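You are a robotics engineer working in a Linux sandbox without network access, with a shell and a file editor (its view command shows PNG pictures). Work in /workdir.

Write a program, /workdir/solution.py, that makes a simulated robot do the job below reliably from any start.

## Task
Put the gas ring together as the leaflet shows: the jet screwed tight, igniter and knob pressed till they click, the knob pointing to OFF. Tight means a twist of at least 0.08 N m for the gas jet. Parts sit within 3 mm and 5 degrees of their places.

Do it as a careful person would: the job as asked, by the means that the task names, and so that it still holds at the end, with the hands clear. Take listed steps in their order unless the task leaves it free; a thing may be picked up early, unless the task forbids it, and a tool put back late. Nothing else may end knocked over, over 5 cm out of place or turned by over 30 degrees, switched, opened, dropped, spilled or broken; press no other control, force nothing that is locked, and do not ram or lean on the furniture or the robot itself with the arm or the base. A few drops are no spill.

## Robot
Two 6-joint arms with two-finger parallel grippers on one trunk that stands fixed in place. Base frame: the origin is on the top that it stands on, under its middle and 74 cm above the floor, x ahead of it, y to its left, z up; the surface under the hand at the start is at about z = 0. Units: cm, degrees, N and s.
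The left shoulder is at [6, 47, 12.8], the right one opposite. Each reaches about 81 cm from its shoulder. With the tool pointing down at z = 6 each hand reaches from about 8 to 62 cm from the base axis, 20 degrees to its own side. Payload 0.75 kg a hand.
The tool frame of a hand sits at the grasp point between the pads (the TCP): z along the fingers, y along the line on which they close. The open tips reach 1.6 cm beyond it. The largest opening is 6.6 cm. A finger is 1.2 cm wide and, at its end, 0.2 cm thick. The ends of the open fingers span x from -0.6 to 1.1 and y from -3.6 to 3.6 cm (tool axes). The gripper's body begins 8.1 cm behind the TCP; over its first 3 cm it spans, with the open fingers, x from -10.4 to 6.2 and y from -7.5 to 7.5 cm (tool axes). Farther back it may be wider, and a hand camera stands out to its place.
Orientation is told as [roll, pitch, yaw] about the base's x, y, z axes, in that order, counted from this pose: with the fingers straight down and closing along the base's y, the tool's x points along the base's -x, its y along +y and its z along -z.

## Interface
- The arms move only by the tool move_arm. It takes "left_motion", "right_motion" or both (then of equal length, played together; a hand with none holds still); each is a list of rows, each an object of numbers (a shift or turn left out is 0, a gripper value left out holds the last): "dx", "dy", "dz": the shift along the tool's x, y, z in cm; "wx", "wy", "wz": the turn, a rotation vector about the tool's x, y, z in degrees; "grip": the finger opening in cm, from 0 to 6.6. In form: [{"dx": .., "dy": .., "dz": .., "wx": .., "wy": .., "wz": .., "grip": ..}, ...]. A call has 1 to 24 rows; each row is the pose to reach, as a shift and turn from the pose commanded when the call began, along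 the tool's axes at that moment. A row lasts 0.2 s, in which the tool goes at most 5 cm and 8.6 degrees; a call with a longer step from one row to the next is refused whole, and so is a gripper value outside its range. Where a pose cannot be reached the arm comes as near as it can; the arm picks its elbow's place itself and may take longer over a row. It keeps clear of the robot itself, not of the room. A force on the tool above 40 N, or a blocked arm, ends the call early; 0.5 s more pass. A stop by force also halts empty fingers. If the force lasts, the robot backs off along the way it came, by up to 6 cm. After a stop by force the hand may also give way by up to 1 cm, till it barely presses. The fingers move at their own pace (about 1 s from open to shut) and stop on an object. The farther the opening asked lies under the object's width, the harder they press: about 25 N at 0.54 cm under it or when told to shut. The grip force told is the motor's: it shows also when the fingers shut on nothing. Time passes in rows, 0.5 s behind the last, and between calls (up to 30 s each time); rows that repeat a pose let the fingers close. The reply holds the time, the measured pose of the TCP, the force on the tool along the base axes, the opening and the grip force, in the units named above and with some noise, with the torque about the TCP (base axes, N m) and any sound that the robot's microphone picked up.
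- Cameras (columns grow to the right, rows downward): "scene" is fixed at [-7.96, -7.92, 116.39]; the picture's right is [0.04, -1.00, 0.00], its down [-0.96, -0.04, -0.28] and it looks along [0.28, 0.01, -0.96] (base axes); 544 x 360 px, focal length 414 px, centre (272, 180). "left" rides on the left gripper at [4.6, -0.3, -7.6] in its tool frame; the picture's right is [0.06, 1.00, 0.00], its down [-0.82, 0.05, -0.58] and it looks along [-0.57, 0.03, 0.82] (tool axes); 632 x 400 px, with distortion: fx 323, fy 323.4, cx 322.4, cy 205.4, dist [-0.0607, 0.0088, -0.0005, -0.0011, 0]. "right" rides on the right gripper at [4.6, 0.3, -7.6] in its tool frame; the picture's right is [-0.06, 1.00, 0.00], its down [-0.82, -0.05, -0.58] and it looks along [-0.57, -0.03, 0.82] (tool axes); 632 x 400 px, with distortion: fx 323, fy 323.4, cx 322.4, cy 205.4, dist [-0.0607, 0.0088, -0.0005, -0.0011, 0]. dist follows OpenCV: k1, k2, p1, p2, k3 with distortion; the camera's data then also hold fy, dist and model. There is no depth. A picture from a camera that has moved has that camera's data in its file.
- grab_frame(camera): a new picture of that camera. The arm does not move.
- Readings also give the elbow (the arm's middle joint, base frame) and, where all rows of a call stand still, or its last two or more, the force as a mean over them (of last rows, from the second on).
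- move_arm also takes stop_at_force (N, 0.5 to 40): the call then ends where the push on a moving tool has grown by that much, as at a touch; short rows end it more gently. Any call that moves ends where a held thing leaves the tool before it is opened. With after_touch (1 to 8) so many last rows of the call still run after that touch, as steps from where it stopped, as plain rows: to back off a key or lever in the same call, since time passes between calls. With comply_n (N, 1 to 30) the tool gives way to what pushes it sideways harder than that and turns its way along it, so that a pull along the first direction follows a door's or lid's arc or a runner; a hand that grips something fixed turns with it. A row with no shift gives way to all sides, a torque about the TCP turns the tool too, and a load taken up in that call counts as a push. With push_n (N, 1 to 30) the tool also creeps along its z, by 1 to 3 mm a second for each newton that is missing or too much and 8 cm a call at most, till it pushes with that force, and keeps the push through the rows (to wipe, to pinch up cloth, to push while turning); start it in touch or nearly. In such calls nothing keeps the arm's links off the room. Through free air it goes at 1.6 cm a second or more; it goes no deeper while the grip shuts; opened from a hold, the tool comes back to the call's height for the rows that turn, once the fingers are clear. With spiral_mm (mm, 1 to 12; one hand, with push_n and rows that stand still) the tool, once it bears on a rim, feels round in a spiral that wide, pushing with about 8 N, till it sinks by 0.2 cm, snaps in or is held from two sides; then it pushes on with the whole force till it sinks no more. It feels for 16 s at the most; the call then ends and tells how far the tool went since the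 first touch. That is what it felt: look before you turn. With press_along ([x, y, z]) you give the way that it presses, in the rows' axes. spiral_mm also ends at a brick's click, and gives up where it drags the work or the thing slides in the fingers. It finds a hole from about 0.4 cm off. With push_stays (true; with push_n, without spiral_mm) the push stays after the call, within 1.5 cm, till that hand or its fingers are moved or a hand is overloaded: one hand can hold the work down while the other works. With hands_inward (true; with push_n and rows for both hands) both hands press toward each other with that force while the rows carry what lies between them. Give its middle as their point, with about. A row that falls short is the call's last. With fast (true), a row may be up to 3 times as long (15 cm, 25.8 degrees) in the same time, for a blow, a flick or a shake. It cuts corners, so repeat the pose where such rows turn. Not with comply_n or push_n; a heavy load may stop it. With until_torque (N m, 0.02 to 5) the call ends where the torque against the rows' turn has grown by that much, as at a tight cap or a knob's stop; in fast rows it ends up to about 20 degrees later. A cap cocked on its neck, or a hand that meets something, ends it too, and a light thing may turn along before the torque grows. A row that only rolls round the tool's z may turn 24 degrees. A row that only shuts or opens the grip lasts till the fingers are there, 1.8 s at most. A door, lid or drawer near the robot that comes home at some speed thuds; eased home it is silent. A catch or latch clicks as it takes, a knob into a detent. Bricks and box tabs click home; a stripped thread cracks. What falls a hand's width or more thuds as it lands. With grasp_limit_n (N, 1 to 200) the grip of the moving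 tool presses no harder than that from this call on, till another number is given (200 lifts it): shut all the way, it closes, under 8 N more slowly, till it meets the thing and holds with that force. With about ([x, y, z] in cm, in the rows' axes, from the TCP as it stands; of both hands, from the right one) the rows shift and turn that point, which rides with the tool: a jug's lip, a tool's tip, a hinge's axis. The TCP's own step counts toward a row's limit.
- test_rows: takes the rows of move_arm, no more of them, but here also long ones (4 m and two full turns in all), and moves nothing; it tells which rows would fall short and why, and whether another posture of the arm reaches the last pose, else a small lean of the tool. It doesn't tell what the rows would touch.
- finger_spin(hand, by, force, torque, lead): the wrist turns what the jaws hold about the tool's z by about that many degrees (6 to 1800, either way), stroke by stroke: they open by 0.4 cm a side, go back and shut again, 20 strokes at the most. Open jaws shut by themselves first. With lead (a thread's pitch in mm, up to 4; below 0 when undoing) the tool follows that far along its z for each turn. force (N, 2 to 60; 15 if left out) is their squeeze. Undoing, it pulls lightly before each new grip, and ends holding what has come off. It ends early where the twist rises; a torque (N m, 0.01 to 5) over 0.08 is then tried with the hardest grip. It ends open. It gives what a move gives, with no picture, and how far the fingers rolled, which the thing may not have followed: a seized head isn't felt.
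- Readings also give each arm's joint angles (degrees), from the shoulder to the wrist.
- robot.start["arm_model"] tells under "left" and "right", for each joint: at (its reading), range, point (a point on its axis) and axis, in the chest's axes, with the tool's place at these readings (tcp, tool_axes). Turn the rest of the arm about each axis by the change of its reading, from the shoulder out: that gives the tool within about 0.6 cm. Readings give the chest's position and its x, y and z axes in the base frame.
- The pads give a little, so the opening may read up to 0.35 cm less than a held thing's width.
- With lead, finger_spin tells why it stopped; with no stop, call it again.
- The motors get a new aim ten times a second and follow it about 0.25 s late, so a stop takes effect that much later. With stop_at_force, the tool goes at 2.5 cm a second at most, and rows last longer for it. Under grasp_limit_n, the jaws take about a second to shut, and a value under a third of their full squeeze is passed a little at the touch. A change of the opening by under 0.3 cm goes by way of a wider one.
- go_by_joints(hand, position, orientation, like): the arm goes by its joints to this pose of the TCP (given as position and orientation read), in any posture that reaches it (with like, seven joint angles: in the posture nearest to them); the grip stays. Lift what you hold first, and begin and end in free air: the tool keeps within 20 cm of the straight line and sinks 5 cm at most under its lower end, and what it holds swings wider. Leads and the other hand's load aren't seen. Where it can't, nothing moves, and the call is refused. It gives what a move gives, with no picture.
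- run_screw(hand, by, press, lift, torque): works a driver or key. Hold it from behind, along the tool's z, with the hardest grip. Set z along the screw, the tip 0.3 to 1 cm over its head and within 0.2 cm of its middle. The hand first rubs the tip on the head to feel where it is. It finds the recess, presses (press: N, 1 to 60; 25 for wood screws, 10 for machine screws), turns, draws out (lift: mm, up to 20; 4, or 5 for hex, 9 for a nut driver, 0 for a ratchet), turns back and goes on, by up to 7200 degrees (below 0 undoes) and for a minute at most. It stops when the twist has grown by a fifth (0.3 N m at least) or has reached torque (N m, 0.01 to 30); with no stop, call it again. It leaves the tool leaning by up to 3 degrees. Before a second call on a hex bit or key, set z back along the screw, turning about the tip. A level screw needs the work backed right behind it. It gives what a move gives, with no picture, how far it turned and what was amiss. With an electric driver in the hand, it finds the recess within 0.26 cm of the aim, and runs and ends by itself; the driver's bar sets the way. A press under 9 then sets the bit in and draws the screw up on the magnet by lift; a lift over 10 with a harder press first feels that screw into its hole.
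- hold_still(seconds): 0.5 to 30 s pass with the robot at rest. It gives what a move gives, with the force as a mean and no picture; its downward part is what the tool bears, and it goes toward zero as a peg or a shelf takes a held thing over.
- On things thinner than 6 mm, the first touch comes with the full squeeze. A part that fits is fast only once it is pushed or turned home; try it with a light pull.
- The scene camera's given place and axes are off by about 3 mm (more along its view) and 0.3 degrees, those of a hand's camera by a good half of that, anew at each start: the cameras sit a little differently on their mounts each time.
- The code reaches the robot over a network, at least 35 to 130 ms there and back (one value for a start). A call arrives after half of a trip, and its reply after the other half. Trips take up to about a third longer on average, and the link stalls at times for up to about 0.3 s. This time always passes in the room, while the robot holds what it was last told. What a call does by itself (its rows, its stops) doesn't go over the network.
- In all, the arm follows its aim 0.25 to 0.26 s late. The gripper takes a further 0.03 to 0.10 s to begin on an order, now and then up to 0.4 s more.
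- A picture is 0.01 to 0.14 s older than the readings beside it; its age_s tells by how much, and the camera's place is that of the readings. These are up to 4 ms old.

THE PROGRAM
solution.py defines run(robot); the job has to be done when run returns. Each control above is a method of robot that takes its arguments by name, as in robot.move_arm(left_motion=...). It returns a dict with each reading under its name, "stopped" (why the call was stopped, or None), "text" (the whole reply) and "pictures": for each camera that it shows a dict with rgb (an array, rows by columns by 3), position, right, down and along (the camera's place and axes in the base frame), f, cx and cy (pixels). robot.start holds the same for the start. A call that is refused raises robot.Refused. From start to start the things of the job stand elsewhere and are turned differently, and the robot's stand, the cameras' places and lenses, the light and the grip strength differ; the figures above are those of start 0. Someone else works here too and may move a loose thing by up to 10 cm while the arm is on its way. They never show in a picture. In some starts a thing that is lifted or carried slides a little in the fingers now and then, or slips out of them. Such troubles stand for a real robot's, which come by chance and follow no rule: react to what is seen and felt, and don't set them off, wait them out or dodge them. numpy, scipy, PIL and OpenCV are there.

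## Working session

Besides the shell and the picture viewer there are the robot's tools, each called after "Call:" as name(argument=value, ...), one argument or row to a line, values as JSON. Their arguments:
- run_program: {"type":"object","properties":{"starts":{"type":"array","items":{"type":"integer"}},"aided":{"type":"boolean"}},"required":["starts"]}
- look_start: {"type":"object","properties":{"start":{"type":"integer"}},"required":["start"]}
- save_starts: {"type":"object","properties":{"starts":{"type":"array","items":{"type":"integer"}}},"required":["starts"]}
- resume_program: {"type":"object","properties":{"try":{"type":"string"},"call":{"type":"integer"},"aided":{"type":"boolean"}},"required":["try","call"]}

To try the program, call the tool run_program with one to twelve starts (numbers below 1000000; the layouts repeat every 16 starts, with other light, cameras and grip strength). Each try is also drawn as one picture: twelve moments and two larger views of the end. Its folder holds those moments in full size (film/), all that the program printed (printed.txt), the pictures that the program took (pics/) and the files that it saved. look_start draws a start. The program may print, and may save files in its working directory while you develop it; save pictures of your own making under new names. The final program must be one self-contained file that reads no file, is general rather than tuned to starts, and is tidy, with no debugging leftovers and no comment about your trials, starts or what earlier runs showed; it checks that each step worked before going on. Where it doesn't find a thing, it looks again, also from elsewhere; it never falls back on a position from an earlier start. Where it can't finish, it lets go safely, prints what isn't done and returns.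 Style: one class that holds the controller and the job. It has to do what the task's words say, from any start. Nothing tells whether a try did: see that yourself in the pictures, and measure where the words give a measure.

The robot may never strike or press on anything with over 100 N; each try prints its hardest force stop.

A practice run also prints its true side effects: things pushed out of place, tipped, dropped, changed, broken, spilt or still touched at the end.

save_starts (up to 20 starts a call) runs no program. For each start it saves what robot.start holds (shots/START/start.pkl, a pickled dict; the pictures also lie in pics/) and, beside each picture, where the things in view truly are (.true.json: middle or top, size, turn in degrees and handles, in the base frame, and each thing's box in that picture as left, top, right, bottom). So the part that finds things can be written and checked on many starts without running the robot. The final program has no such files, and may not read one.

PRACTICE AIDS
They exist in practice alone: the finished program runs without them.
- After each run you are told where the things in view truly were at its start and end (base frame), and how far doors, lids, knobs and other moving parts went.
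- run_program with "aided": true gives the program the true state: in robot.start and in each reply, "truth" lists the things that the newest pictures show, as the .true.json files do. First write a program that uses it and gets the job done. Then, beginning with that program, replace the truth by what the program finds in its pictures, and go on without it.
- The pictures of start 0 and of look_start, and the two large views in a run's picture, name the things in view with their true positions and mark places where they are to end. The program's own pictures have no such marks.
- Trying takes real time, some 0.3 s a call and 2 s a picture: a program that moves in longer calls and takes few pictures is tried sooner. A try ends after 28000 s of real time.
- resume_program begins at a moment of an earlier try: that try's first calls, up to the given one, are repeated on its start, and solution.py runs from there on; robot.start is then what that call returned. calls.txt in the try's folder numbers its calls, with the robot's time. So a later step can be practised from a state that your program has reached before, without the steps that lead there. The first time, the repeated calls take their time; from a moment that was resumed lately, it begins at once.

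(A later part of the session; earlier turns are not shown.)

```bash
cd /workdir && cat src/e_ctrl.py
```

```text
class Trouble(Exception):
    """A step did not work out."""


class GasRingFitter:
    """Drives both arms and puts the gas ring together."""

    def __init__(self, robot):
        self.robot = robot
        self.reply = robot.start
        self.offsets = {hand: np.zeros(6) for hand in HANDS}
        self.mount = dict(CAMERA_MOUNT)
        self.command = {hand: self.read_pose(hand) for hand in HANDS}
        self.command_known = dict.fromkeys(HANDS, False)
        self.pushed = {hand: np.zeros(6) for hand in HANDS}
        self.masks = {}
        self.lenses = {}
        self.heard = ""
        self.busy = None
        self.chance = np.random.default_rng(0)
        self.base = None
        self.base_lost = False
        self.wall = shoulder("left")[1] + 11
        self.boards = []
        self.places = {}
        self.load = dict.fromkeys(HANDS)
        self.fitted = []
        self.handled = set()
        self.clicked = set()
        self.tried = []
        self.searches = 0
        self.trouble = ""

    # ------------------------------------------------------------ readings

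    def read_pose(self, hand):
        return pose(self.reply[hand + "_position"], tool_axes(self.reply[hand + "_orientation"]))

    def motor_angles(self, hand, read=None):
        q = joints_for(hand, self.read_pose(hand) if read is None else read)
        return np.delete(self.reply[hand + "_joint angles"], 2) if q is None else q

    def joints(self, hand):
        """The true joint angles: the motors' readings and their calibrated offsets."""
        return self.motor_angles(hand) + self.offsets[hand]

    def tool(self, hand):
        return forward(hand, self.joints(hand))

    def width(self, hand):
        return float(self.reply[hand + "_width"])

    def force(self, hand):
        return np.array(self.reply[hand + "_contact_force"], float)

    def laden(self, hand):
        return self.load[hand] is not None and self.load[hand].name == SUPPORT

    def band(self, hand, q):
        return friction_band(hand, q, self.laden(hand))

    def note(self, reply):
        self.reply = reply
        self.heard += " ".join(line for line in reply["text"].lower().splitlines() if "heard" in line)
        for hand, load in self.load.items():
            if load and ("left the tool" in reply["text"] or self.width(hand) < 0.45 * load.hold.width):
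                self.load[hand], self.places[load.name] = None, self.dropped(load.name, self.tool(hand) @ load.in_tool)
                self.lose_command(hand)
                raise Trouble("the %s slipped out of the fingers" % load.name)
        return reply

    # ------------------------------------------------------------ moving

    def play(self, hand, commands, grip=None, **options):
        """Sends commanded poses as rows. True if the arm went through all of them."""
        start, rows = self.command[hand], []
        for T in commands:
            local = inverse(start) @ T
            rows.append(dict(zip(("dx", "dy", "dz", "wx", "wy", "wz"), map(float, np.r_[local[:3, 3], rotation_vector(local)]))))
            if grip is not None:
                rows[-1]["grip"] = float(grip)
        reply = self.note(self.robot.move_arm(**{hand + "_motion": rows}, **options))
        through = not reply["stopped"] and "out of reach" not in reply["text"]
        if through and not {"push_n", "comply_n"} & set(options):
            self.command[hand] = commands[-1]
        else:
            self.lose_command(hand)
        return through

    def lose_command(self, hand):
        self.command[hand] = self.read_pose(hand)
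        self.command_known[hand] = False
        self.pushed[hand] = np.zeros(6)

    def relax(self, hand):
        """Sets the command to where it just bears the arm, so that the hand stays where it is and presses on nothing."""
        q = self.motor_angles(hand)
        T = forward(hand, q - self.band(hand, q)[0])
        self.pushed[hand] = np.zeros(6)
        if self.command_known[hand] and np.linalg.norm(difference(T, self.command[hand]) / (4, 4, 4, 7, 7, 7)) < 1 and self.play(hand, [T]):
            return
        angles = Rotation.from_matrix(T[:3, :3] @ TOOL_DOWN).as_euler("xyz", degrees=True)
        self.note(self.robot.go_by_joints(hand=hand, position=T[:3, 3].tolist(), orientation=angles.tolist(),
                                          like=list(self.reply[hand + "_joint angles"])))
        self.command[hand], self.command_known[hand] = T, True

    def lead_for(self, hand, q, way):
        """How far each joint trails its command while it moves that way."""
        sag, half = self.band(hand, q)
        return sag - 0.85 * way * half

    def follow(self, hand, path, grip=None, step=3.5, **options):
        """Runs through true joint angles, with the commands led so that sag and friction cancel."""
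        here = self.motor_angles(hand)
        commanded = joints_for(hand, self.command[hand])
        trail = np.zeros(6) if commanded is None else here - commanded
        aims, previous, way = [], here, self.pushed[hand].copy()
        sag = self.band(hand, here)[0]
        for q in path:
            q = q - self.offsets[hand]
            reach = difference(forward(hand, q), forward(hand, previous))
            count = int(np.ceil(max(np.linalg.norm(reach[:3]) / step, np.abs(q - previous).max() / 7.5,
                                    np.linalg.norm(reach[3:]) / 7.5, 1e-6)))
            moves = np.abs(q - previous) > 0.03
            again = moves & (np.sign(q - previous) == way)
            way = np.where(moves, np.sign(q - previous), way)
            for between in np.linspace(previous, q, count + 1)[1:]:
                now = self.band(hand, between)[0]
                trail, sag = trail + now - sag, now
                lead = self.lead_for(hand, between, way)
                loaded = again & (way * (trail - lead) < 0) & (np.abs(q - here).max() < 2)
                trail = np.where(moves & ~loaded, lead, trail)
                aims.append(forward(hand, between - trail))
            previous = q
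        commands = [self.command[hand]]
        for aim in aims:
            gap = difference(aim, commands[-1])
            count = int(np.ceil(max(np.linalg.norm(gap[:3]) / 4.8, np.linalg.norm(gap[3:]) / 8.3, 1e-6)))
            commands += [nudged(commands[-1], gap * (i + 1) / count) for i in range(count)]
        for first in range(1, len(commands), 24):
            if not self.play(hand, commands[first:first + 24], grip, **options):
                return False
        self.pushed[hand] = way
        return True

    def line(self, hand, goal, start=None, spacing=1.0):
        """Joint angles along the straight line to a tool pose, or None where the arm cannot follow it."""
        start = self.tool(hand) if start is None else start
        gap = difference(goal, start)
        count = int(np.ceil(max(np.linalg.norm(gap[:3]) / spacing, np.linalg.norm(gap[3:]) / 5, 1e-6)))
        path = [joints_for(hand, nudged(start, gap * (i + 1) / count)) for i in range(count)]
        return None if any(q is None for q in path) else path

    def glide(self, hand, goal, spacing=1.0, **options):
        path = self.line(hand, goal, spacing=spacing)
        if path is None:
            raise Trouble("the %s arm does not reach" % hand)
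        return self.follow(hand, path, **options)

    def creep(self, hand, step):
        """A small step of some joints. A joint that turns back may fall short, but does not overshoot."""
        q, commanded = self.motor_angles(hand), joints_for(hand, self.command[hand])
        if commanded is None:
            raise Trouble("the %s arm is at the end of its reach" % hand)
        way = np.sign(step) * (np.abs(step) > 0.02)
        sag, half = self.band(hand, q)
        onward, afresh = commanded + step * np.abs(way), q + step - sag + 0.65 * way * half
        self.pushed[hand] = np.where(way == 0, self.pushed[hand], way)
        aim = np.where(way * (afresh - onward) > 0, afresh, onward)
        count = int(np.ceil(max(np.abs(aim - commanded).max() / 1.5, 1)))
        return self.play(hand, [forward(hand, between) for between in np.linspace(commanded, aim, count + 1)[1:]])

    def steer(self, hand, goal, point, within=0.03, slack=0.15, tries=8):
        """Brings a point of the tool to where it lies with the tool at goal, within slack in height.
        The wrist has least friction, so it makes the sideways corrections. The shoulder alone sets the height,
        but the elbow lifts a heavy part."""
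        for _ in range(tries):
            q = self.joints(hand)
            miss = difference(goal @ pose(point), forward(hand, q) @ pose(point))
            if np.linalg.norm(miss[:2]) < within and abs(miss[2]) < slack and abs(miss[5]) < 0.4:
                return True
            lifter = 2 if self.laden(hand) and miss[2] > 0 else 1
            joints, axes = ([lifter, 3, 4, 5], [0, 1, 2, 5]) if abs(miss[2]) > 0.7 * slack else ([3, 4, 5], [0, 1, 5])
            step = np.zeros(6)
            step[joints] = np.linalg.lstsq(jacobian(hand, q, point)[np.ix_(axes, joints)], miss[axes], rcond=1e-2)[0]
            if not self.creep(hand, step):
                raise Trouble("the %s hand met something" % hand)
        return np.linalg.norm(apply(goal, point)[:2] - apply(self.tool(hand), point)[:2]) < 3 * within

    def push(self, hand, depth, step=0.3, **options):
        """Moves the command straight down (up, if depth is below zero)."""
        count = int(np.ceil(abs(depth) / step))
        return self.play(hand, [shifted(self.command[hand], -depth * (i + 1) / count * EZ) for i in range(count)], **options)

    def roll(self, hand, degrees, step, **options):
        """Turns the last joint alone; above zero, it turns a screw in."""
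        count = int(np.ceil(max(abs(degrees) / step, 1)))
        return self.play(hand, [self.command[hand] @ turned(EZ, degrees * (i + 1) / count) for i in range(count)], **options)

    def set_grip(self, hand, opening, **options):
        self.play(hand, [self.command[hand]], opening, **options)
        return self.width(hand)

    # ------------------------------------------------------------ looking

    def grab(self, camera):
        return make_view(self.robot.grab_frame(camera=camera)["pictures"][camera])

    def look(self, hand):
        """A picture of that hand's camera, at its calibrated place, with the fingers masked."""
        view = self.grab(hand)
        view.hand, view.width, view.postures = hand, self.width(hand), {each: self.joints(each) for each in HANDS}
        view.angles = self.motor_angles(hand, view.T @ inverse(CAMERA_MOUNT[hand]))
        return self.place_view(view)

    def place_view(self, view):
        view.tool = forward(view.hand, view.angles + self.offsets[view.hand])
        view.T = view.tool @ self.mount[view.hand]
        key = (view.hand, round(view.width, 1))
        if key not in self.masks:
            height, width = view.free.shape
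            rays = camera_rays(view, np.mgrid[0:height:2, 0:width:2][::-1].reshape(2, -1).T + 0.5)
            mount = self.mount[view.hand]
            clear = cast(finger_solids(key[1], True), mount[:3, 3], rays @ mount[:3, :3].T)[1] < 0
            clear = cv2.resize(clear.reshape((height + 1) // 2, -1).astype(np.float32), (width, height), interpolation=cv2.INTER_NEAREST)
            self.masks[key] = cv2.erode(clear, np.ones((3, 3), np.uint8))
        view.free, view.slopes = self.masks[key], {}
        view.grey = np.array(tones(4 * view.rgb[view.free < 0.5].mean(0)))
        if view.width > WIDE - 0.2:
            inner = cv2.erode(view.free, np.ones((31, 31), np.uint8), borderValue=0)
            self.lenses[view.hand] = Record(lens=view.lens, dist=view.dist, free=inner)
        return view

    # ------------------------------------------------------------ calibration

    def calibrate_mount(self, hand, views):
        """Where the camera sits on the hand, from the edges of the fingers."""
        sights = [(Record(**{**vars(view), "free": np.ones_like(view.free)}), finger_solids(view.width),
                   lambda x: inverse(nudged(CAMERA_MOUNT[hand], x)), ()) for view in views]
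        step, _, _ = fit_edges(sights, np.zeros(6), lambda x: x / [0.12, 0.12, 0.12, 0.17, 0.17, 0.17], (20, 12, 6, 3, 2), 5)
        self.mount[hand] = nudged(CAMERA_MOUNT[hand], step)
        self.masks = {}

    def see_base(self, view, guess):
        """The base's pose in the camera, with its covariance, or None."""
        seen = max((search_shift(view, BASE, turned(EZ, roll) @ inverse(view.T) @ guess, 60, 4, (), 10) for roll in (-6, -3, 0, 3, 6)),
                   key=lambda found: found[0])[1]
        step, covariance, (match,) = fit_edges([(view, BASE, lambda x: pose(x[:3], rotation(x[3:])) @ seen, ())],
                                               np.zeros(6), lambda x: x / (1, 1, 1, 3, 3, 3), (12, 8, 5, 3, 2, 2))
        if match.share < 0.6 or match.count < 60:
            return None
        return Record(hand=view.hand, angles=view.angles, seen=pose(step[:3], rotation(step[3:])) @ seen, covariance=covariance)

    def solve_offsets(self, sightings):
        """The joint offsets of both arms and the base's place that explain all sightings of the base best."""
        slack = np.diag(np.square([0.04, 0.04, 0.04, 0.12, 0.12, 0.12]))
        scales = [np.linalg.inv(np.linalg.cholesky(s.covariance + slack)) for s in sightings]
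        start = np.r_[np.zeros(12), self.base[:2, 3], heading(self.base[:2, 0])]
        spread = np.r_[np.tile([1.0, 0.5, 1.0, 2.5, 2.0, 3.5], 2), 1.0, 1.0, 1.0]

        def misses(x):
            out = [(x - start) / spread]
            for s, scale in zip(sightings, scales):
                camera = forward(s.hand, s.angles + (x[:6] if s.hand == "left" else x[6:12])) @ self.mount[s.hand]
                off = inverse(camera) @ on_table(x[12:]) @ inverse(s.seen)
                out.append(scale @ np.r_[off[:3, 3], rotation_vector(off)])
            return np.concatenate(out)

        x = least_squares(misses, start, loss="soft_l1", f_scale=2.0).x
        self.offsets, self.base = {"left": x[:6], "right": x[6:12]}, on_table(x[12:])
```

```bash
cd /workdir && cat src/h_job.py src/z_run.py
```

```text
    # ------------------------------------------------------------ taking and leaving parts

    def approach(self, name, plan, level=None):
        """Brings the open fingers round the part, and looks at it twice on the way.
        With level, the part is known to stand with these axes."""
        hand, T = plan.hand, self.places[name] @ plan.tool
        up = self.way_up(T)
        self.travel(hand, shifted(T, HOVER * up), plan.hold.opening)
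        for height, distance, tries in ((1.9, 1.3, 3), (0, 0.4, 3)):
            view = self.look(hand)
            start = self.slid_to_fit(name, self.places[name], view, distance)[1]
            fit = self.refine(name, start, [view], (0.3, 0.3, 0.12, *[0.1 if level else 2] * 2, 3))
            if fit.quality < 0.4:
                raise Trouble("the %s is not where it was" % name)
            self.places[name] = fit.T
            T = fit.T @ plan.tool
            if not self.glide(hand, shifted(T, height * up), 0.5 if height == 0 else 1.0) or self.tool(hand)[2, 3] > T[2, 3] + height + 0.45:
                raise Trouble("the %s hand met something on its way down" % hand)
            self.steer(hand, shifted(T, height * up), plan.hold.pad, 0.08, 0.12 if height == 0 else 0.4, tries)

    def shut_on(self, hand, grip):
        """Shuts the fingers. True if they stop at the width of this grip; else they open again."""
        if abs(self.set_grip(hand, 0) + 0.13 - grip.width) < 0.3 + 0.02 * grip.width:
            return True
        self.set_grip(hand, grip.opening)
        return False

    def pick(self, name, plan):
        """Grips the part, lifts it and sees how it sits in the fingers."""
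        hand, grip = plan.hand, plan.hold
        self.tried.append((hand, (self.places[name] @ plan.tool)[:3, 1]))
        self.approach(name, plan)
        if not self.shut_on(hand, grip):
            raise Trouble("the fingers did not close on the %s" % name)
        origin = self.places.pop(name)
        in_tool = inverse(self.tool(hand)) @ origin
        in_tool[1, 3] -= apply(in_tool @ plan.tool, grip.pad)[1]
        self.load[hand] = Record(name=name, hold=grip, in_tool=in_tool, origin=origin, base=None)
        self.handled.add(name)
        self.clicked.discard(name)
        if not self.glide(hand, shifted(self.tool(hand), 3 * EZ)):
            raise Trouble("the %s did not come up" % name)
        self.measure_load(hand, self.look(hand))

    def lower(self, hand, goal):
        """Goes down to the tool pose goal in short steps, with a lead for the elbow, which sticks.
        Returns how far above the goal the hand has come to rest."""
        def above():
            return self.tool(hand)[2, 3] - goal[2, 3]

        aim, unloaded = max(above() - 0.65, -0.15), self.force(hand)[2]
        going = self.glide(hand, nudged(shifted(goal, aim * EZ), 0.25 * jacobian(hand, self.joints(hand))[:, 2]), 0.3)
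        while going and above() - aim < (0.3 if self.force(hand)[2] > unloaded + 3 else 0.5) and aim > -0.1:
            step = min(0.35, aim + 0.15)
            going, aim = self.push(hand, step), aim - step
        return above()

    def withdraw(self, hand, height=3.5):
        """Takes the hand up and off what lies between its fingers."""
        if self.command_known[hand]:
            self.glide(hand, shifted(self.tool(hand), height * self.way_up(self.tool(hand))))
        else:
            self.push(hand, -height - 0.5, 1.0)
            self.relax(hand)

    def release(self, hand):
        if self.command_known[hand]:
            self.relax(hand)
        load, self.load[hand] = self.load[hand], None
        self.places[load.name] = self.tool(hand) @ load.in_tool
        self.set_grip(hand, min(load.hold.width + 0.8, WIDE))
        self.withdraw(hand)

    def bring(self, hand, goals, height):
        """Carries the held part to that height over the best of the goals. Returns the pose that it is to have there."""
        load = self.load[hand]
        ending = self.plan_ending(hand, load.name, inverse(load.in_tool), load.hold, goals)
        if ending is None:
            raise Trouble("the %s cannot be set down as it is held" % load.name)
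        self.travel(hand, shifted(ending.pose @ inverse(load.in_tool), height * EZ))
        return ending.pose

    def set_down(self, hand, goals):
        """Sets the held part down in a free place."""
        load, place = self.load[hand], self.bring(hand, goals, 2.8)
        self.measure_load(hand, self.look(hand))
        goal = place @ inverse(load.in_tool)
        self.glide(hand, shifted(goal, 0.7 * EZ))
        self.lower(hand, shifted(goal, -0.6 * EZ))
        self.release(hand)

    # ------------------------------------------------------------ fitting parts

    def seat(self, name):
        return self.base @ pose(PARTS[name].seat)

    def offset(self, name, T=None):
        """How far the part is from its seat: sideways, in height, in tilt and in turn."""
        off = inverse(self.seat(name)) @ (self.places[name] if T is None else T)
        turn = 0 if PARTS[name].round else min(abs(wrap(heading(off[:2, 0]) - turn)) for turn in PARTS[name].turns)
        return Record(aside=np.linalg.norm(apply(off, PARTS[name].middle)[:2]), above=off[2, 3], tilt=tilt_of(off), turn=turn)

    def levelled(self, name):
        """The pose of a part that sits in its seat, freed of the errors in height and tilt."""
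        off = inverse(self.seat(name)) @ self.places[name]
        return self.seat(name) @ on_table((*apply(off, PARTS[name].middle)[:2], heading(off[:2, 0])))

    def in_place(self, name):
        off = self.offset(name)
        if name in CLICKING:
            return name in self.clicked and off.aside < 0.3 and off.above < 0.35 and off.turn < 3.5
        return off.aside < 0.22 and off.above < LOOSE.get(name, 0) + 0.22 and off.tilt < (6 if name == JET else 3.5) and off.turn < 3.2

    def see_both(self, hand):
        """Measures the held part and the base in one picture. Returns the base's pose as it shows there;
        where the part has come to hide it, the base is taken to stand where it was last seen."""
        load, view = self.load[hand], self.look(hand)
        self.measure_load(hand, view)
        seen = self.measure_base(view)
        load.base = load.base if seen is None else seen
        if load.base is None and load.name != BOWL:
            raise Trouble("the base does not show")
        return self.base if load.base is None else load.base

    def line_up(self, hand, on_base):
        """Steers the held part to just above the mouth of its seat. Returns the tool's pose with the part at on_base."""
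        load, entry = self.load[hand], PARTS[self.load[hand].name].entry
        for height, within in ((0.65, 0.08), (0.3, 0.05), (0.3, 0.05)):
            target = self.see_both(hand) @ on_base
            goal, miss = target @ inverse(load.in_tool), difference(self.tool(hand) @ load.in_tool, target)
            if miss[2] > entry + height + 0.6 or np.linalg.norm(miss[3:5]) > 1.5 or np.linalg.norm(miss[:2]) > 0.5:
                self.glide(hand, shifted(goal, (entry + height + 0.2) * EZ))
            self.steer(hand, shifted(goal, (entry + height) * EZ), load.in_tool[:3, 3], within, 0.2)
            if height < 0.5 and np.linalg.norm(miss[:2]) < 0.3:
                break
        return goal

    def feel_for_seat(self, hand, force):
        """Lets the part, which bears on a rim, feel round for its way down."""
        down = -self.command[hand][2, :3]
        self.play(hand, [self.command[hand]] * 2, push_n=force, spiral_mm=4, press_along=down.tolist())

    def press_home(self, hand, on_base):
        """Lowers the held part into its seat. True if it has clicked there, or is seen to sit."""
        load = self.load[hand]
        name, goal = load.name, shifted(self.line_up(hand, on_base), LOOSE.get(load.name, 0) * EZ)
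        self.heard = ""
        if self.lower(hand, goal) > PARTS[name].home and "snap" not in self.heard:
            if np.linalg.norm(difference(self.tool(hand) @ load.in_tool, goal @ load.in_tool)[:2]) > 0.55:
                return False
            self.feel_for_seat(hand, 5)
        if name in CLICKING:
            for _ in range(5):
                if "snap" in self.heard or self.tool(hand)[2, 3] > goal[2, 3] + 0.35 or not self.push(hand, 0.25):
                    break
            if "snap" in self.heard:
                self.clicked.add(name)
            return name in self.clicked
        seen = self.see_both(hand)
        off = self.offset(name, self.base @ inverse(seen) @ self.tool(hand) @ load.in_tool)
        return off.aside < (0.35 if name == JET else 0.45) and off.above < LOOSE.get(name, 0) + PARTS[name].home + 0.03

    def insert(self, hand):
        """Carries the held part to the base and puts it into its seat."""
        name, entry = self.load[hand].name, PARTS[self.load[hand].name].entry
        aim = self.seat(name)
        if name in GUIDES:
            aim = shifted(aim, 0.5 * (self.places[GUIDES[name]] - aim)[:3, 3] * (1, 1, 0))
        on_base = inverse(self.base) @ self.bring(hand, [aim], entry + 2.3)
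        for _ in range(3):
            if self.press_home(hand, on_base):
                self.release(hand)
                self.inspect(name, [self.look(hand)])
                if name == BOWL:
                    self.locate(name)
                return
            self.withdraw(hand, entry + 1.0)
        raise Trouble("the %s does not go into its seat" % name)

    def carry(self, name):
        """Takes the part to its seat or, where one grip cannot do that, to a better place."""
        start, seat = self.grounded(name), self.seat(name)
        plan = self.plan_move(name, start, [seat], limit=8.5)
        detour = None if plan else self.plan_detour(name, start, seat)
        plan = plan or detour or self.plan_move(name, start, [seat], limit=18)
        if plan is None:
            raise Trouble("the %s cannot be gripped where it lies" % name)
        self.pick(name, plan)
        if detour:
            self.set_down(plan.hand, [plan.goal])
        else:
            self.insert(plan.hand)

    def twist_jet(self, hand, degrees, step, **options):
        """One stroke: the wrist winds back, the fingers centre and shut on the jet, turn and open.
        Returns how far they turned, and whether the torque stopped them."""
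        if not self.command_known[hand]:
            self.relax(hand)
        self.roll(hand, SIDE[hand] * self.joints(hand)[5] - STROKE / 2, 23)
        T = self.tool(hand)
        self.steer(hand, shifted(T, apply(self.places[JET], SPINNING.point) - apply(T, SPINNING.pad)), SPINNING.pad, 0.1, 0.15, 3)
        if not self.shut_on(hand, SPINNING):
            raise Trouble("the fingers did not close on the gas jet")
        before = self.joints(hand)[5]
        held = not self.roll(hand, degrees, step, **options)
        self.set_grip(hand, SPINNING.width + 1.0)
        return abs(self.joints(hand)[5] - before), held

    def screw_jet(self):
        """Turns the jet, which rests on its stub, until it withstands the twist in one fresh grip after another.
        A stop by torque swings the wrist back a little, so the last strokes have none. True if the jet is then seen to be down."""
        above = np.clip(self.offset(JET).above, 0, LOOSE[JET])
        self.places[JET] = shifted(self.seat(JET), above * EZ)
        plan = self.plan_move(JET, self.places[JET], [self.places[JET]], [SPINNING], 25)
        if plan is None:
            raise Trouble("no hand can stand over the gas jet")
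        hand, firm, held, done = plan.hand, 0, False, 0.0
        self.approach(JET, plan, True)
        for _ in range(16):
            if held:
                degrees, held = self.twist_jet(hand, 24, 3, until_torque=TIGHT)
                firm = firm + 1 if held else 0
            else:
                degrees, held = self.twist_jet(hand, STROKE, 12, until_torque=0.06)
            done += degrees
            self.places[JET] = shifted(self.seat(JET), max(above - LOOSE[JET] * done / THREAD, 0) * EZ)
            if firm >= (2 if done > 0.9 * THREAD else 4):
                break
        for _ in range(2):
            self.twist_jet(hand, 15, 7.5)
        self.withdraw(hand)
        self.inspect(JET, [self.look(hand)])
        return firm >= 2 and self.offset(JET).above < 0.2

    # ------------------------------------------------------------ the job

    def attempt(self, step, *arguments):
        """Runs a step. Returns its result, or None if it ran into trouble."""
        try:
            return step(*arguments)
        except (Trouble, self.robot.Refused) as trouble:
            self.trouble = str(trouble)
            return None

    def put_aside(self, hand):
        """Frees the hand: it puts what it holds back where it was, or in a spare place."""
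        load = self.load[hand]
        self.attempt(self.withdraw, hand, 2.0)
        if self.load[hand] and not self.over_base(load.origin):
            self.attempt(self.set_down, hand, [load.origin])
        if self.load[hand]:
            turns = [turned(EZ, turn) for turn in range(0, 360, 360 if PARTS[load.name].round else 30)]
            self.attempt(self.set_down, hand, [spot @ T for spot in itertools.islice(self.spare_places(load.name), 12) for T in turns])
        if self.load[hand]:
            self.attempt(self.relax, hand)
            self.attempt(self.lower, hand, shifted(self.tool(hand), -self.tool(hand)[2, 3] * EZ))
        if self.load[hand]:
            self.attempt(self.release, hand)

    def recover(self):
        for hand in HANDS:
            if self.load[hand]:
                self.put_aside(hand)
            elif self.gap(hand, [self.joints(hand)], self.carried(hand), self.obstacles()) < 1.2:
                self.attempt(self.withdraw, hand)
        if self.base_lost:
            self.attempt(self.find_base)

    def try_part(self, name):
        """One go at a step of the leaflet. True if the step is then done."""
        self.locate(name)
        if not self.in_place(name):
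            self.carry(name)
        return self.in_place(name) and (name != JET or self.screw_jet())

    def assemble(self, name):
        self.tried, self.searches = [], 0
        for _ in range(10):
            if self.attempt(self.try_part, name):
                self.fitted.append(name)
                self.places[name] = self.levelled(name)
                return True
            self.recover()
        return False

    def get_ready(self):
        self.find_base()
        self.calibrate()
        self.survey()
        return True

    def still_in_place(self, name):
        self.locate(name)
        return self.in_place(name)

    def run(self):
        if any(self.attempt(self.get_ready) for _ in range(3)) and all(self.assemble(name) for name in PARTS):
            for name in (COVER, SUPPORT):
                if not self.attempt(self.still_in_place, name):
                    self.fitted.remove(name)
                    self.assemble(name)
        for hand in HANDS:
            self.attempt(self.park, hand)
        undone = [name for name in PARTS if name not in self.fitted]
        print("Not fitted: %s (%s)." % (", ".join(undone), self.trouble) if undone else "The gas ring is put together.")


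def run(robot):
    GasRingFitter(robot).run()
```

```bash
cd /workdir && cat src/g_survey.py
```

```text
    # ------------------------------------------------------------ finding the base

    def scene_view(self):
        """A picture of the fixed camera, with the arms masked."""
        view = self.grab("scene")
        for hand in HANDS:
            blank(view, view.free, arm_spheres(hand, self.joints(hand), finger_spheres(self.width(hand))))
        return view

    def base_in_scene(self):
        """The base's pose as the fixed camera shows it, or None."""
        view, best = self.scene_view(), Record(T=None, merit=0.42)
        camera, hiders = inverse(view.T), [(PARTS[name].solids, pose(PARTS[name].seat)) for name in self.fitted]
        for T in itertools.islice(spot_base(view), 12):
            x, _, (match,) = fit_edges([(view, BASE, lambda x: camera @ T @ on_table(x), [(solids, camera @ T @ seat) for solids, seat in hiders])],
                                       np.zeros(3), lambda x: x / (3, 3, 8), (8, 6, 4, 3, 2), 2.5)
            best = max(best, Record(T=T @ on_table(x), merit=match.share * match.count / (match.count + 20)), key=lambda fit: fit.merit)
            if best.merit > 0.6:
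                break
        return best.T

    def base_from_above(self, hand):
        """The base's pose as that hand's camera shows it, or None."""
        self.park(OTHER[hand])
        self.park(hand, LOOKOUT)
        view = self.look(hand)
        for guess in itertools.islice(spot_base(view), 6):
            sighting = self.see_base(view, guess)
            if sighting:
                T = view.T @ sighting.seen
                return on_table((*apply(T, (0, 0, DECK))[:2], heading(T[:2, 0])))
        return None

    def find_base(self):
        """Takes the arms aside and finds the base. If they hide it there, they move; last, the hands' cameras look for it."""
        def looks():
            for aside in (PARKED, (30, 44, 34), (46, 46, 16)):
                for hand in HANDS:
                    self.park(hand, aside)
                yield self.base_in_scene()
            yield from map(self.base_from_above, HANDS)

        T = next((T for T in looks() if T is not None), None)
        if T is None:
            raise Trouble("the base was not found")
        if self.base is None or np.linalg.norm(difference(T, self.base) / (1.5, 1.5, 1, 1, 1, 4)) > 1:
            self.move_base(T)
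        self.base_lost = False

    def viewpoint(self, hand, target, distance, yaw, tilt, row=-0.15):
        """The tool's pose from which the camera shows target that far away, above the fingers."""
        camera = pose(axes=rotation(yaw * EZ) @ rotation(tilt * EY) @ TOOL_DOWN) @ self.mount[hand]
        return shifted(camera @ inverse(self.mount[hand]), target - apply(camera, distance * unit((0, row, 1))))

    def easy(self, hand, T, obstacles, strain=1.6):
        q = joints_for(hand, T)
        return joint_strain(q) < strain and min(self.gap(hand, [q], self.carried(hand, WIDE), obstacles), own_room(hand, q, WIDE)) > 1.3

    def calibrate(self):
        """Finds each camera's place on its hand and the offsets of the joints, from pictures of the base."""
        both = []
        for hand in HANDS:
            views, sightings = [], []
            for yaw, tilt, distance in CALIBRATION_VIEWS:
                poses = (self.viewpoint(hand, apply(self.base, (-5, aside * SIDE[hand], DECK)), distance, yaw * SIDE[hand], tilt)
                         for aside in range(0, 14, 2))
                T = next((T for T in poses if self.easy(hand, T, self.obstacles())), None)
                if T is None:
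                    continue
                self.travel(hand, T, 3.5 if len(views) == 1 else WIDE)
                views.append(self.look(hand))
                if len(views) >= 4:
                    self.calibrate_mount(hand, views)
                    sightings = [found for found in (self.see_base(self.place_view(view), self.base) for view in views) if found]
                if len(sightings) >= 4:
                    break
            if len(sightings) < 3:
                raise Trouble("the %s camera does not make out the base" % hand)
            both += sightings
            self.park(hand)
        self.solve_offsets(both)

    # ------------------------------------------------------------ looking for parts

    def sweep(self, cells, wanted, reach=44):
        """Yields pictures that show the cells (points), the most wanted ones first, until next to none is left unseen."""
        wanted = np.array(wanted, float)
        total = wanted.sum()
        while wanted.sum() > 0.004 * total:
            options, obstacles, now = [], self.obstacles(), {hand: self.joints(hand) for hand in HANDS}
            for target in cells[self.chance.choice(len(cells), 500, p=wanted / wanted.sum())]:
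                hand = HANDS[int(target[1] < self.chance.normal(0, 8))]
                T = self.viewpoint(hand, target, self.chance.uniform(0.65, 0.85) * reach, self.chance.uniform(-180, 180),
                                   self.chance.uniform(-40, 5), self.chance.uniform(-0.4, -0.1))
                q = joints_for(hand, T)
                if joint_strain(q) < 1.6 and T[0, 3] > 8 and abs(T[1, 3]) < 55:
                    options.append(Record(hand=hand, T=T, shown=self.shown(hand, T, cells, reach),
                                          effort=100 + np.abs(q - now[hand]).max() + 30 * (hand != self.busy)))

            def worth(option):
                return wanted @ option.shown / option.effort

            options = list(itertools.islice((o for o in sorted(options, key=worth, reverse=True) if self.easy(o.hand, o.T, obstacles)), 8))
            for option in options:
                option.shown &= self.unhidden(apply(option.T, self.mount[option.hand][:3, 3]), cells)
            best = max(options, key=worth, default=None)
            if best is None or wanted @ best.shown < 0.002 * total:
                return
            wanted[best.shown] = 0
            self.travel(best.hand, best.T, WIDE)
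            yield self.look(best.hand)

    def shown(self, hand, T, cells, reach):
        """Which cells the camera has well in its picture with the tool at T."""
        lens = Record(**{**vars(self.lenses[hand]), "T": T @ self.mount[hand]})
        ray = cells - lens.T[:3, 3]
        distance = np.linalg.norm(ray, axis=1)
        return (sample(lens.free, project(lens, cells)) > 0.99) & (distance < reach) & (ray[:, 2] < -0.6 * distance)

    def unhidden(self, eye, cells):
        return first_hit(self.furniture(), eye, unit(cells - eye)) > np.linalg.norm(cells - eye, axis=1) - 0.5

    def table_mask(self, view, things):
        """Where the picture shows neither these things nor the robot."""
        height, width = view.free.shape
        rays = camera_rays(view, np.mgrid[0:height:4, 0:width:4][::-1].reshape(2, -1).T + 1.5) @ view.T[:3, :3].T
        clear = np.isinf(first_hit(things, view.T[:3, 3], rays)).reshape(-(-height // 4), -1).astype(np.float32)
        mask = view.free * cv2.resize(cv2.erode(clear, np.ones((3, 3), np.uint8)), (width, height), interpolation=cv2.INTER_NEAREST)
        for hand in HANDS:
            spheres = arm_spheres(hand, view.postures[hand], finger_spheres(WIDE)[::3])
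            blank(view, mask, spheres[:9] if hand == view.hand else spheres)
        return mask

    def in_reach(self, point):
        across = point[1] - self.base[1, 3]
        return 2 < point[0] < 62 and -62 < across and point[1] < self.wall and min(np.linalg.norm(point - shoulder(hand)) for hand in HANDS) < 62

    def table_cells(self):
        """Points all over the free table that the arms can reach."""
        cells = np.array([(x, y, 0.8) for x in np.arange(4, 62, 2.5) for y in np.arange(-65, 66, 2.5)])
        keep = np.array([self.in_reach(cell) for cell in cells])
        for solids, T in self.furniture():
            keep &= np.min([distance_to(solid, apply(inverse(T), cells)) for solid in solids], 0) > 0.5
        return cells[keep]

    def recognise(self, name, views, point, turn, distance=2.0):
        """Tries the ways in which the part can rest near point. Returns the fit that the pictures bear out best."""
        view, fits, ground = views[-1], [], self.ground(name, point)
        for tilt in RESTS[name]:
            turns = range(0, 360, 20) if tilt % 180 or name == KNOB else turn + np.arange(0, 90, 10 if name == SUPPORT else 90)
            found = [self.slid_to_fit(name, T, view, distance) for each in turns
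                     for T in rests_about(name, rotation(each * EZ) @ rotation(tilt * EY), point, ground)]
            found = sorted(found, key=lambda guess: -guess[0])[:7 if name == BODY else 4]
            spread = (0.5, 0.5, 0.25, *[8 if tilt % 180 else 4] * 2, 12)
            found = [self.refine(name, T, [view], spread, (7, 5, 3, 2)) for score, T in found if score > 0.15]
            for fit in sorted(found, key=lambda fit: -fit.quality)[:2]:
                for each in marked_turns(name, fit.T, view) if name in MARKS else (0,):
                    fits.append(self.refine(name, fit.T @ turned(EZ, each), views, spread, (5, 4, 3, 2, 2)))
                    fits[-1].quality *= 0.9 if tilt else 1.0
                    if name == JET:
                        fits[-1].quality *= 1 + 0.15 * bore_agreement(view, fits[-1].T, self.hiders(view, JET))
        return max(fits, key=lambda fit: fit.quality, default=Record(quality=0.0))

    def pick_out(self, name, views, refuted=()):
        """The part's likeliest pose in these pictures, apart from the things already known and from refuted points.
        A part that has been carried is looked for on the base as well."""
        spots = [spot for view in views for spot in spot_part(name, view, self.table_mask(view, self.furniture() + self.parts(name)))]
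        if name in self.handled:
            things = self.furniture()[:2] + [thing for thing in self.parts(name) if thing[0] is not PARTS[BOWL].solids]
            spots += [spot for view in views for spot in spot_part(name, view, self.table_mask(view, things), DECK - 0.6)
                      if self.over_base(pose(spot.point))]
        spots = [spot for spot in spots if self.in_reach(spot.point) and all(np.linalg.norm((spot.point - point)[:2]) > 1.5 for point in refuted)]
        best = Record(T=None, belief=0.0)
        for spot in sorted(spots, key=lambda spot: -spot.score)[:6]:
            if spot.score > max(best.belief, 0.4):
                fit = self.recognise(name, [spot.view], spot.point, spot.turn)
                if fit.quality * spot.score > best.belief:
                    best = Record(T=fit.T, belief=fit.quality * spot.score)
        return best

    def survey(self):
        """Looks over the whole table for the boards, the wall and the parts, the most striking ones first."""
        cells = self.table_cells()
        views = list(self.sweep(cells, np.ones(len(cells))))
        for view in views:
            view.table = self.table_mask(view, self.furniture())
        self.boards = spot_boards(blueness(views, BOARD_TOP))
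        self.wall = wood_ends(blueness(views, 0))
        for name in (SUPPORT, BOWL, CROWN, COVER, BODY, KNOB, JET, IGNITER):
            found = self.pick_out(name, views)
            if found.belief > 0.25:
                self.places[name] = found.T

    def close_views(self, name, point, axis=None):
        """Two pictures of what lies at point, from near by and from different sides; or one, as far along axis as can be."""
        obstacles, things, options = self.obstacles(), self.furniture() + self.parts(name), []
        things += [] if axis is None else [(BOARD, T) for T in self.boards]
        for hand, yaw, tilt, farther in itertools.product(HANDS, range(-180, 180, 30), range(-45, 31, 15), (0, 4, 9)):
            T = self.viewpoint(hand, point, 13 + 1.2 * PARTS[name].radius + farther, yaw, tilt)
            q, eye = joints_for(hand, T), apply(T, self.mount[hand][:3, 3])
            way = unit(eye - point)
            if joint_strain(q) < 2.5 and way[2] > 0.55:
                askew = 6 * (way[2] - 0.85) ** 2 if axis is None else 12 * ramp(abs(way @ axis), 0.75, 0)
                cost = joint_strain(q) + 0.25 * farther + askew + self.chance.uniform(0, 0.3) * len(self.tried)
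                options.append(Record(hand=hand, T=T, q=q, eye=eye, way=way, cost=cost))
        around = point + np.array([(0, 0, 0), *(0.9 * PARTS[name].radius * rotation(a * EZ)[0] for a in range(0, 360, 60))])
        views, taken = [], []
        for _ in range(2 if axis is None else 1):
            def effort(option):
                return option.cost + np.abs(option.q - self.joints(option.hand)).max() / 120 + (0.4 + 2 * len(taken)) * (option.hand != self.busy)

            def suits(option):
                hidden = first_hit(things, option.eye, unit(around - option.eye)) < np.linalg.norm(around - option.eye, axis=1) - 1.0
                return hidden.sum() < 2 and self.easy(option.hand, option.T, obstacles, 2.5)

            fresh = [option for option in options if all(angle_between(option.way, other.way) > 30 for other in taken)]
            best = next((option for option in sorted(fresh, key=effort) if suits(option)), None)
            if best:
                self.travel(best.hand, best.T, WIDE)
                views.append(self.look(best.hand))
                taken.append(best)
        return views

    def search(self, name, around, refuted):
        """Looks over the table for the part, beginning around that point. Returns its likeliest pose, or None."""
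        cells, best = self.table_cells(), Record(T=None, belief=0.12)
        if name in self.handled:
            cells = np.vstack([cells, apply(self.base, [(x, y, DECK + 0.8) for x in range(-14, 10, 3) for y in range(-10, 11, 3)])])
        near = np.zeros(len(cells)) if around is None else np.linalg.norm((cells - around)[:, :2], axis=1) < 13
        for wanted in (near, np.ones(len(cells))):
            for view in self.sweep(cells, wanted, 34 if wanted is near else 38) if wanted.any() else ():
                best = max(best, self.pick_out(name, [view], refuted), key=lambda found: found.belief)
                if best.belief > 0.36:
                    break
            if best.belief > 0.25:
                break
        return best.T

    def examine(self, name, guess, views):
        """The part's pose near guess, as close pictures show it, or None."""
        part = PARTS[name]
        self.measure_boards(views[-1], guess[:3, 3])
        fit = self.refine(name, self.slid_to_fit(name, guess, views[-1], 1.2)[1], views, (0.5, 0.5, 0.3, 5, 5, 10))
        if not self.over_base(guess) or fit.quality < 0.6:
            fresh = self.recognise(name, views, apply(guess, part.middle), heading(guess[:2, 0]))
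            fit = max(fit, fresh, key=lambda fit: fit.quality)
        if fit.quality < 0.45:
            return None
        return self.tell_ends(fit.T) if name == JET and 60 < tilt_of(fit.T) < 120 else fit.T

    def tell_ends(self, T):
        """The pose of a lying jet, T or its reverse, as a look at one of its ends shows it."""
        self.places[JET] = T
        for view in self.close_views(JET, apply(T, PARTS[JET].middle), T[:3, 2]):
            self.measure_boards(view, T[:3, 3])
            middle = T @ pose(JET_BARREL / 2 * EZ)
            level = pose(middle[:3, 3], rotation(heading(T[:2, 2]) * EZ) @ rotation(90 * EY))
            ways = [way @ turned(EY, turn) @ pose(-JET_BARREL / 2 * EZ) for way in (middle, level) for turn in (0, 180)]
            fits = [self.refine(JET, self.slid_to_fit(JET, way, view, 0.5)[1], [view], (0.3, 0.3, 0.1, 3, 3, 5)) for way in ways]
            T = max(fits, key=lambda fit: fit.quality + 0.4 * bore_agreement(view, fit.T, self.hiders(view, JET))).T
        return T

    def locate(self, name):
        """Finds the part and measures its pose from near by."""
        guess, refuted = self.places.get(name), []
        around = None if guess is None else apply(guess, PARTS[name].middle)
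        for _ in range(7):
            if guess is None and self.searches < 6:
                self.searches += 1
                guess = self.search(name, around, refuted)
            if guess is None:
                refuted = []
                continue
            point = apply(guess, PARTS[name].middle)
            self.places[name] = guess
            views = self.close_views(name, point)
            off = self.offset(name)
            if views and max(off.aside, off.above) < 1 and self.attempt(self.inspect, name, views) and self.in_place(name):
                return
            T = self.examine(name, guess, views) if views else None
            if T is not None:
                self.places[name] = T
                if self.over_base(T):
                    self.inspect(name, views)
                return
            refuted.append(point)
            found = self.pick_out(name, views, refuted)
            guess = found.T if found.belief > 0.25 else None
        raise Trouble("the %s was not found" % name)
```

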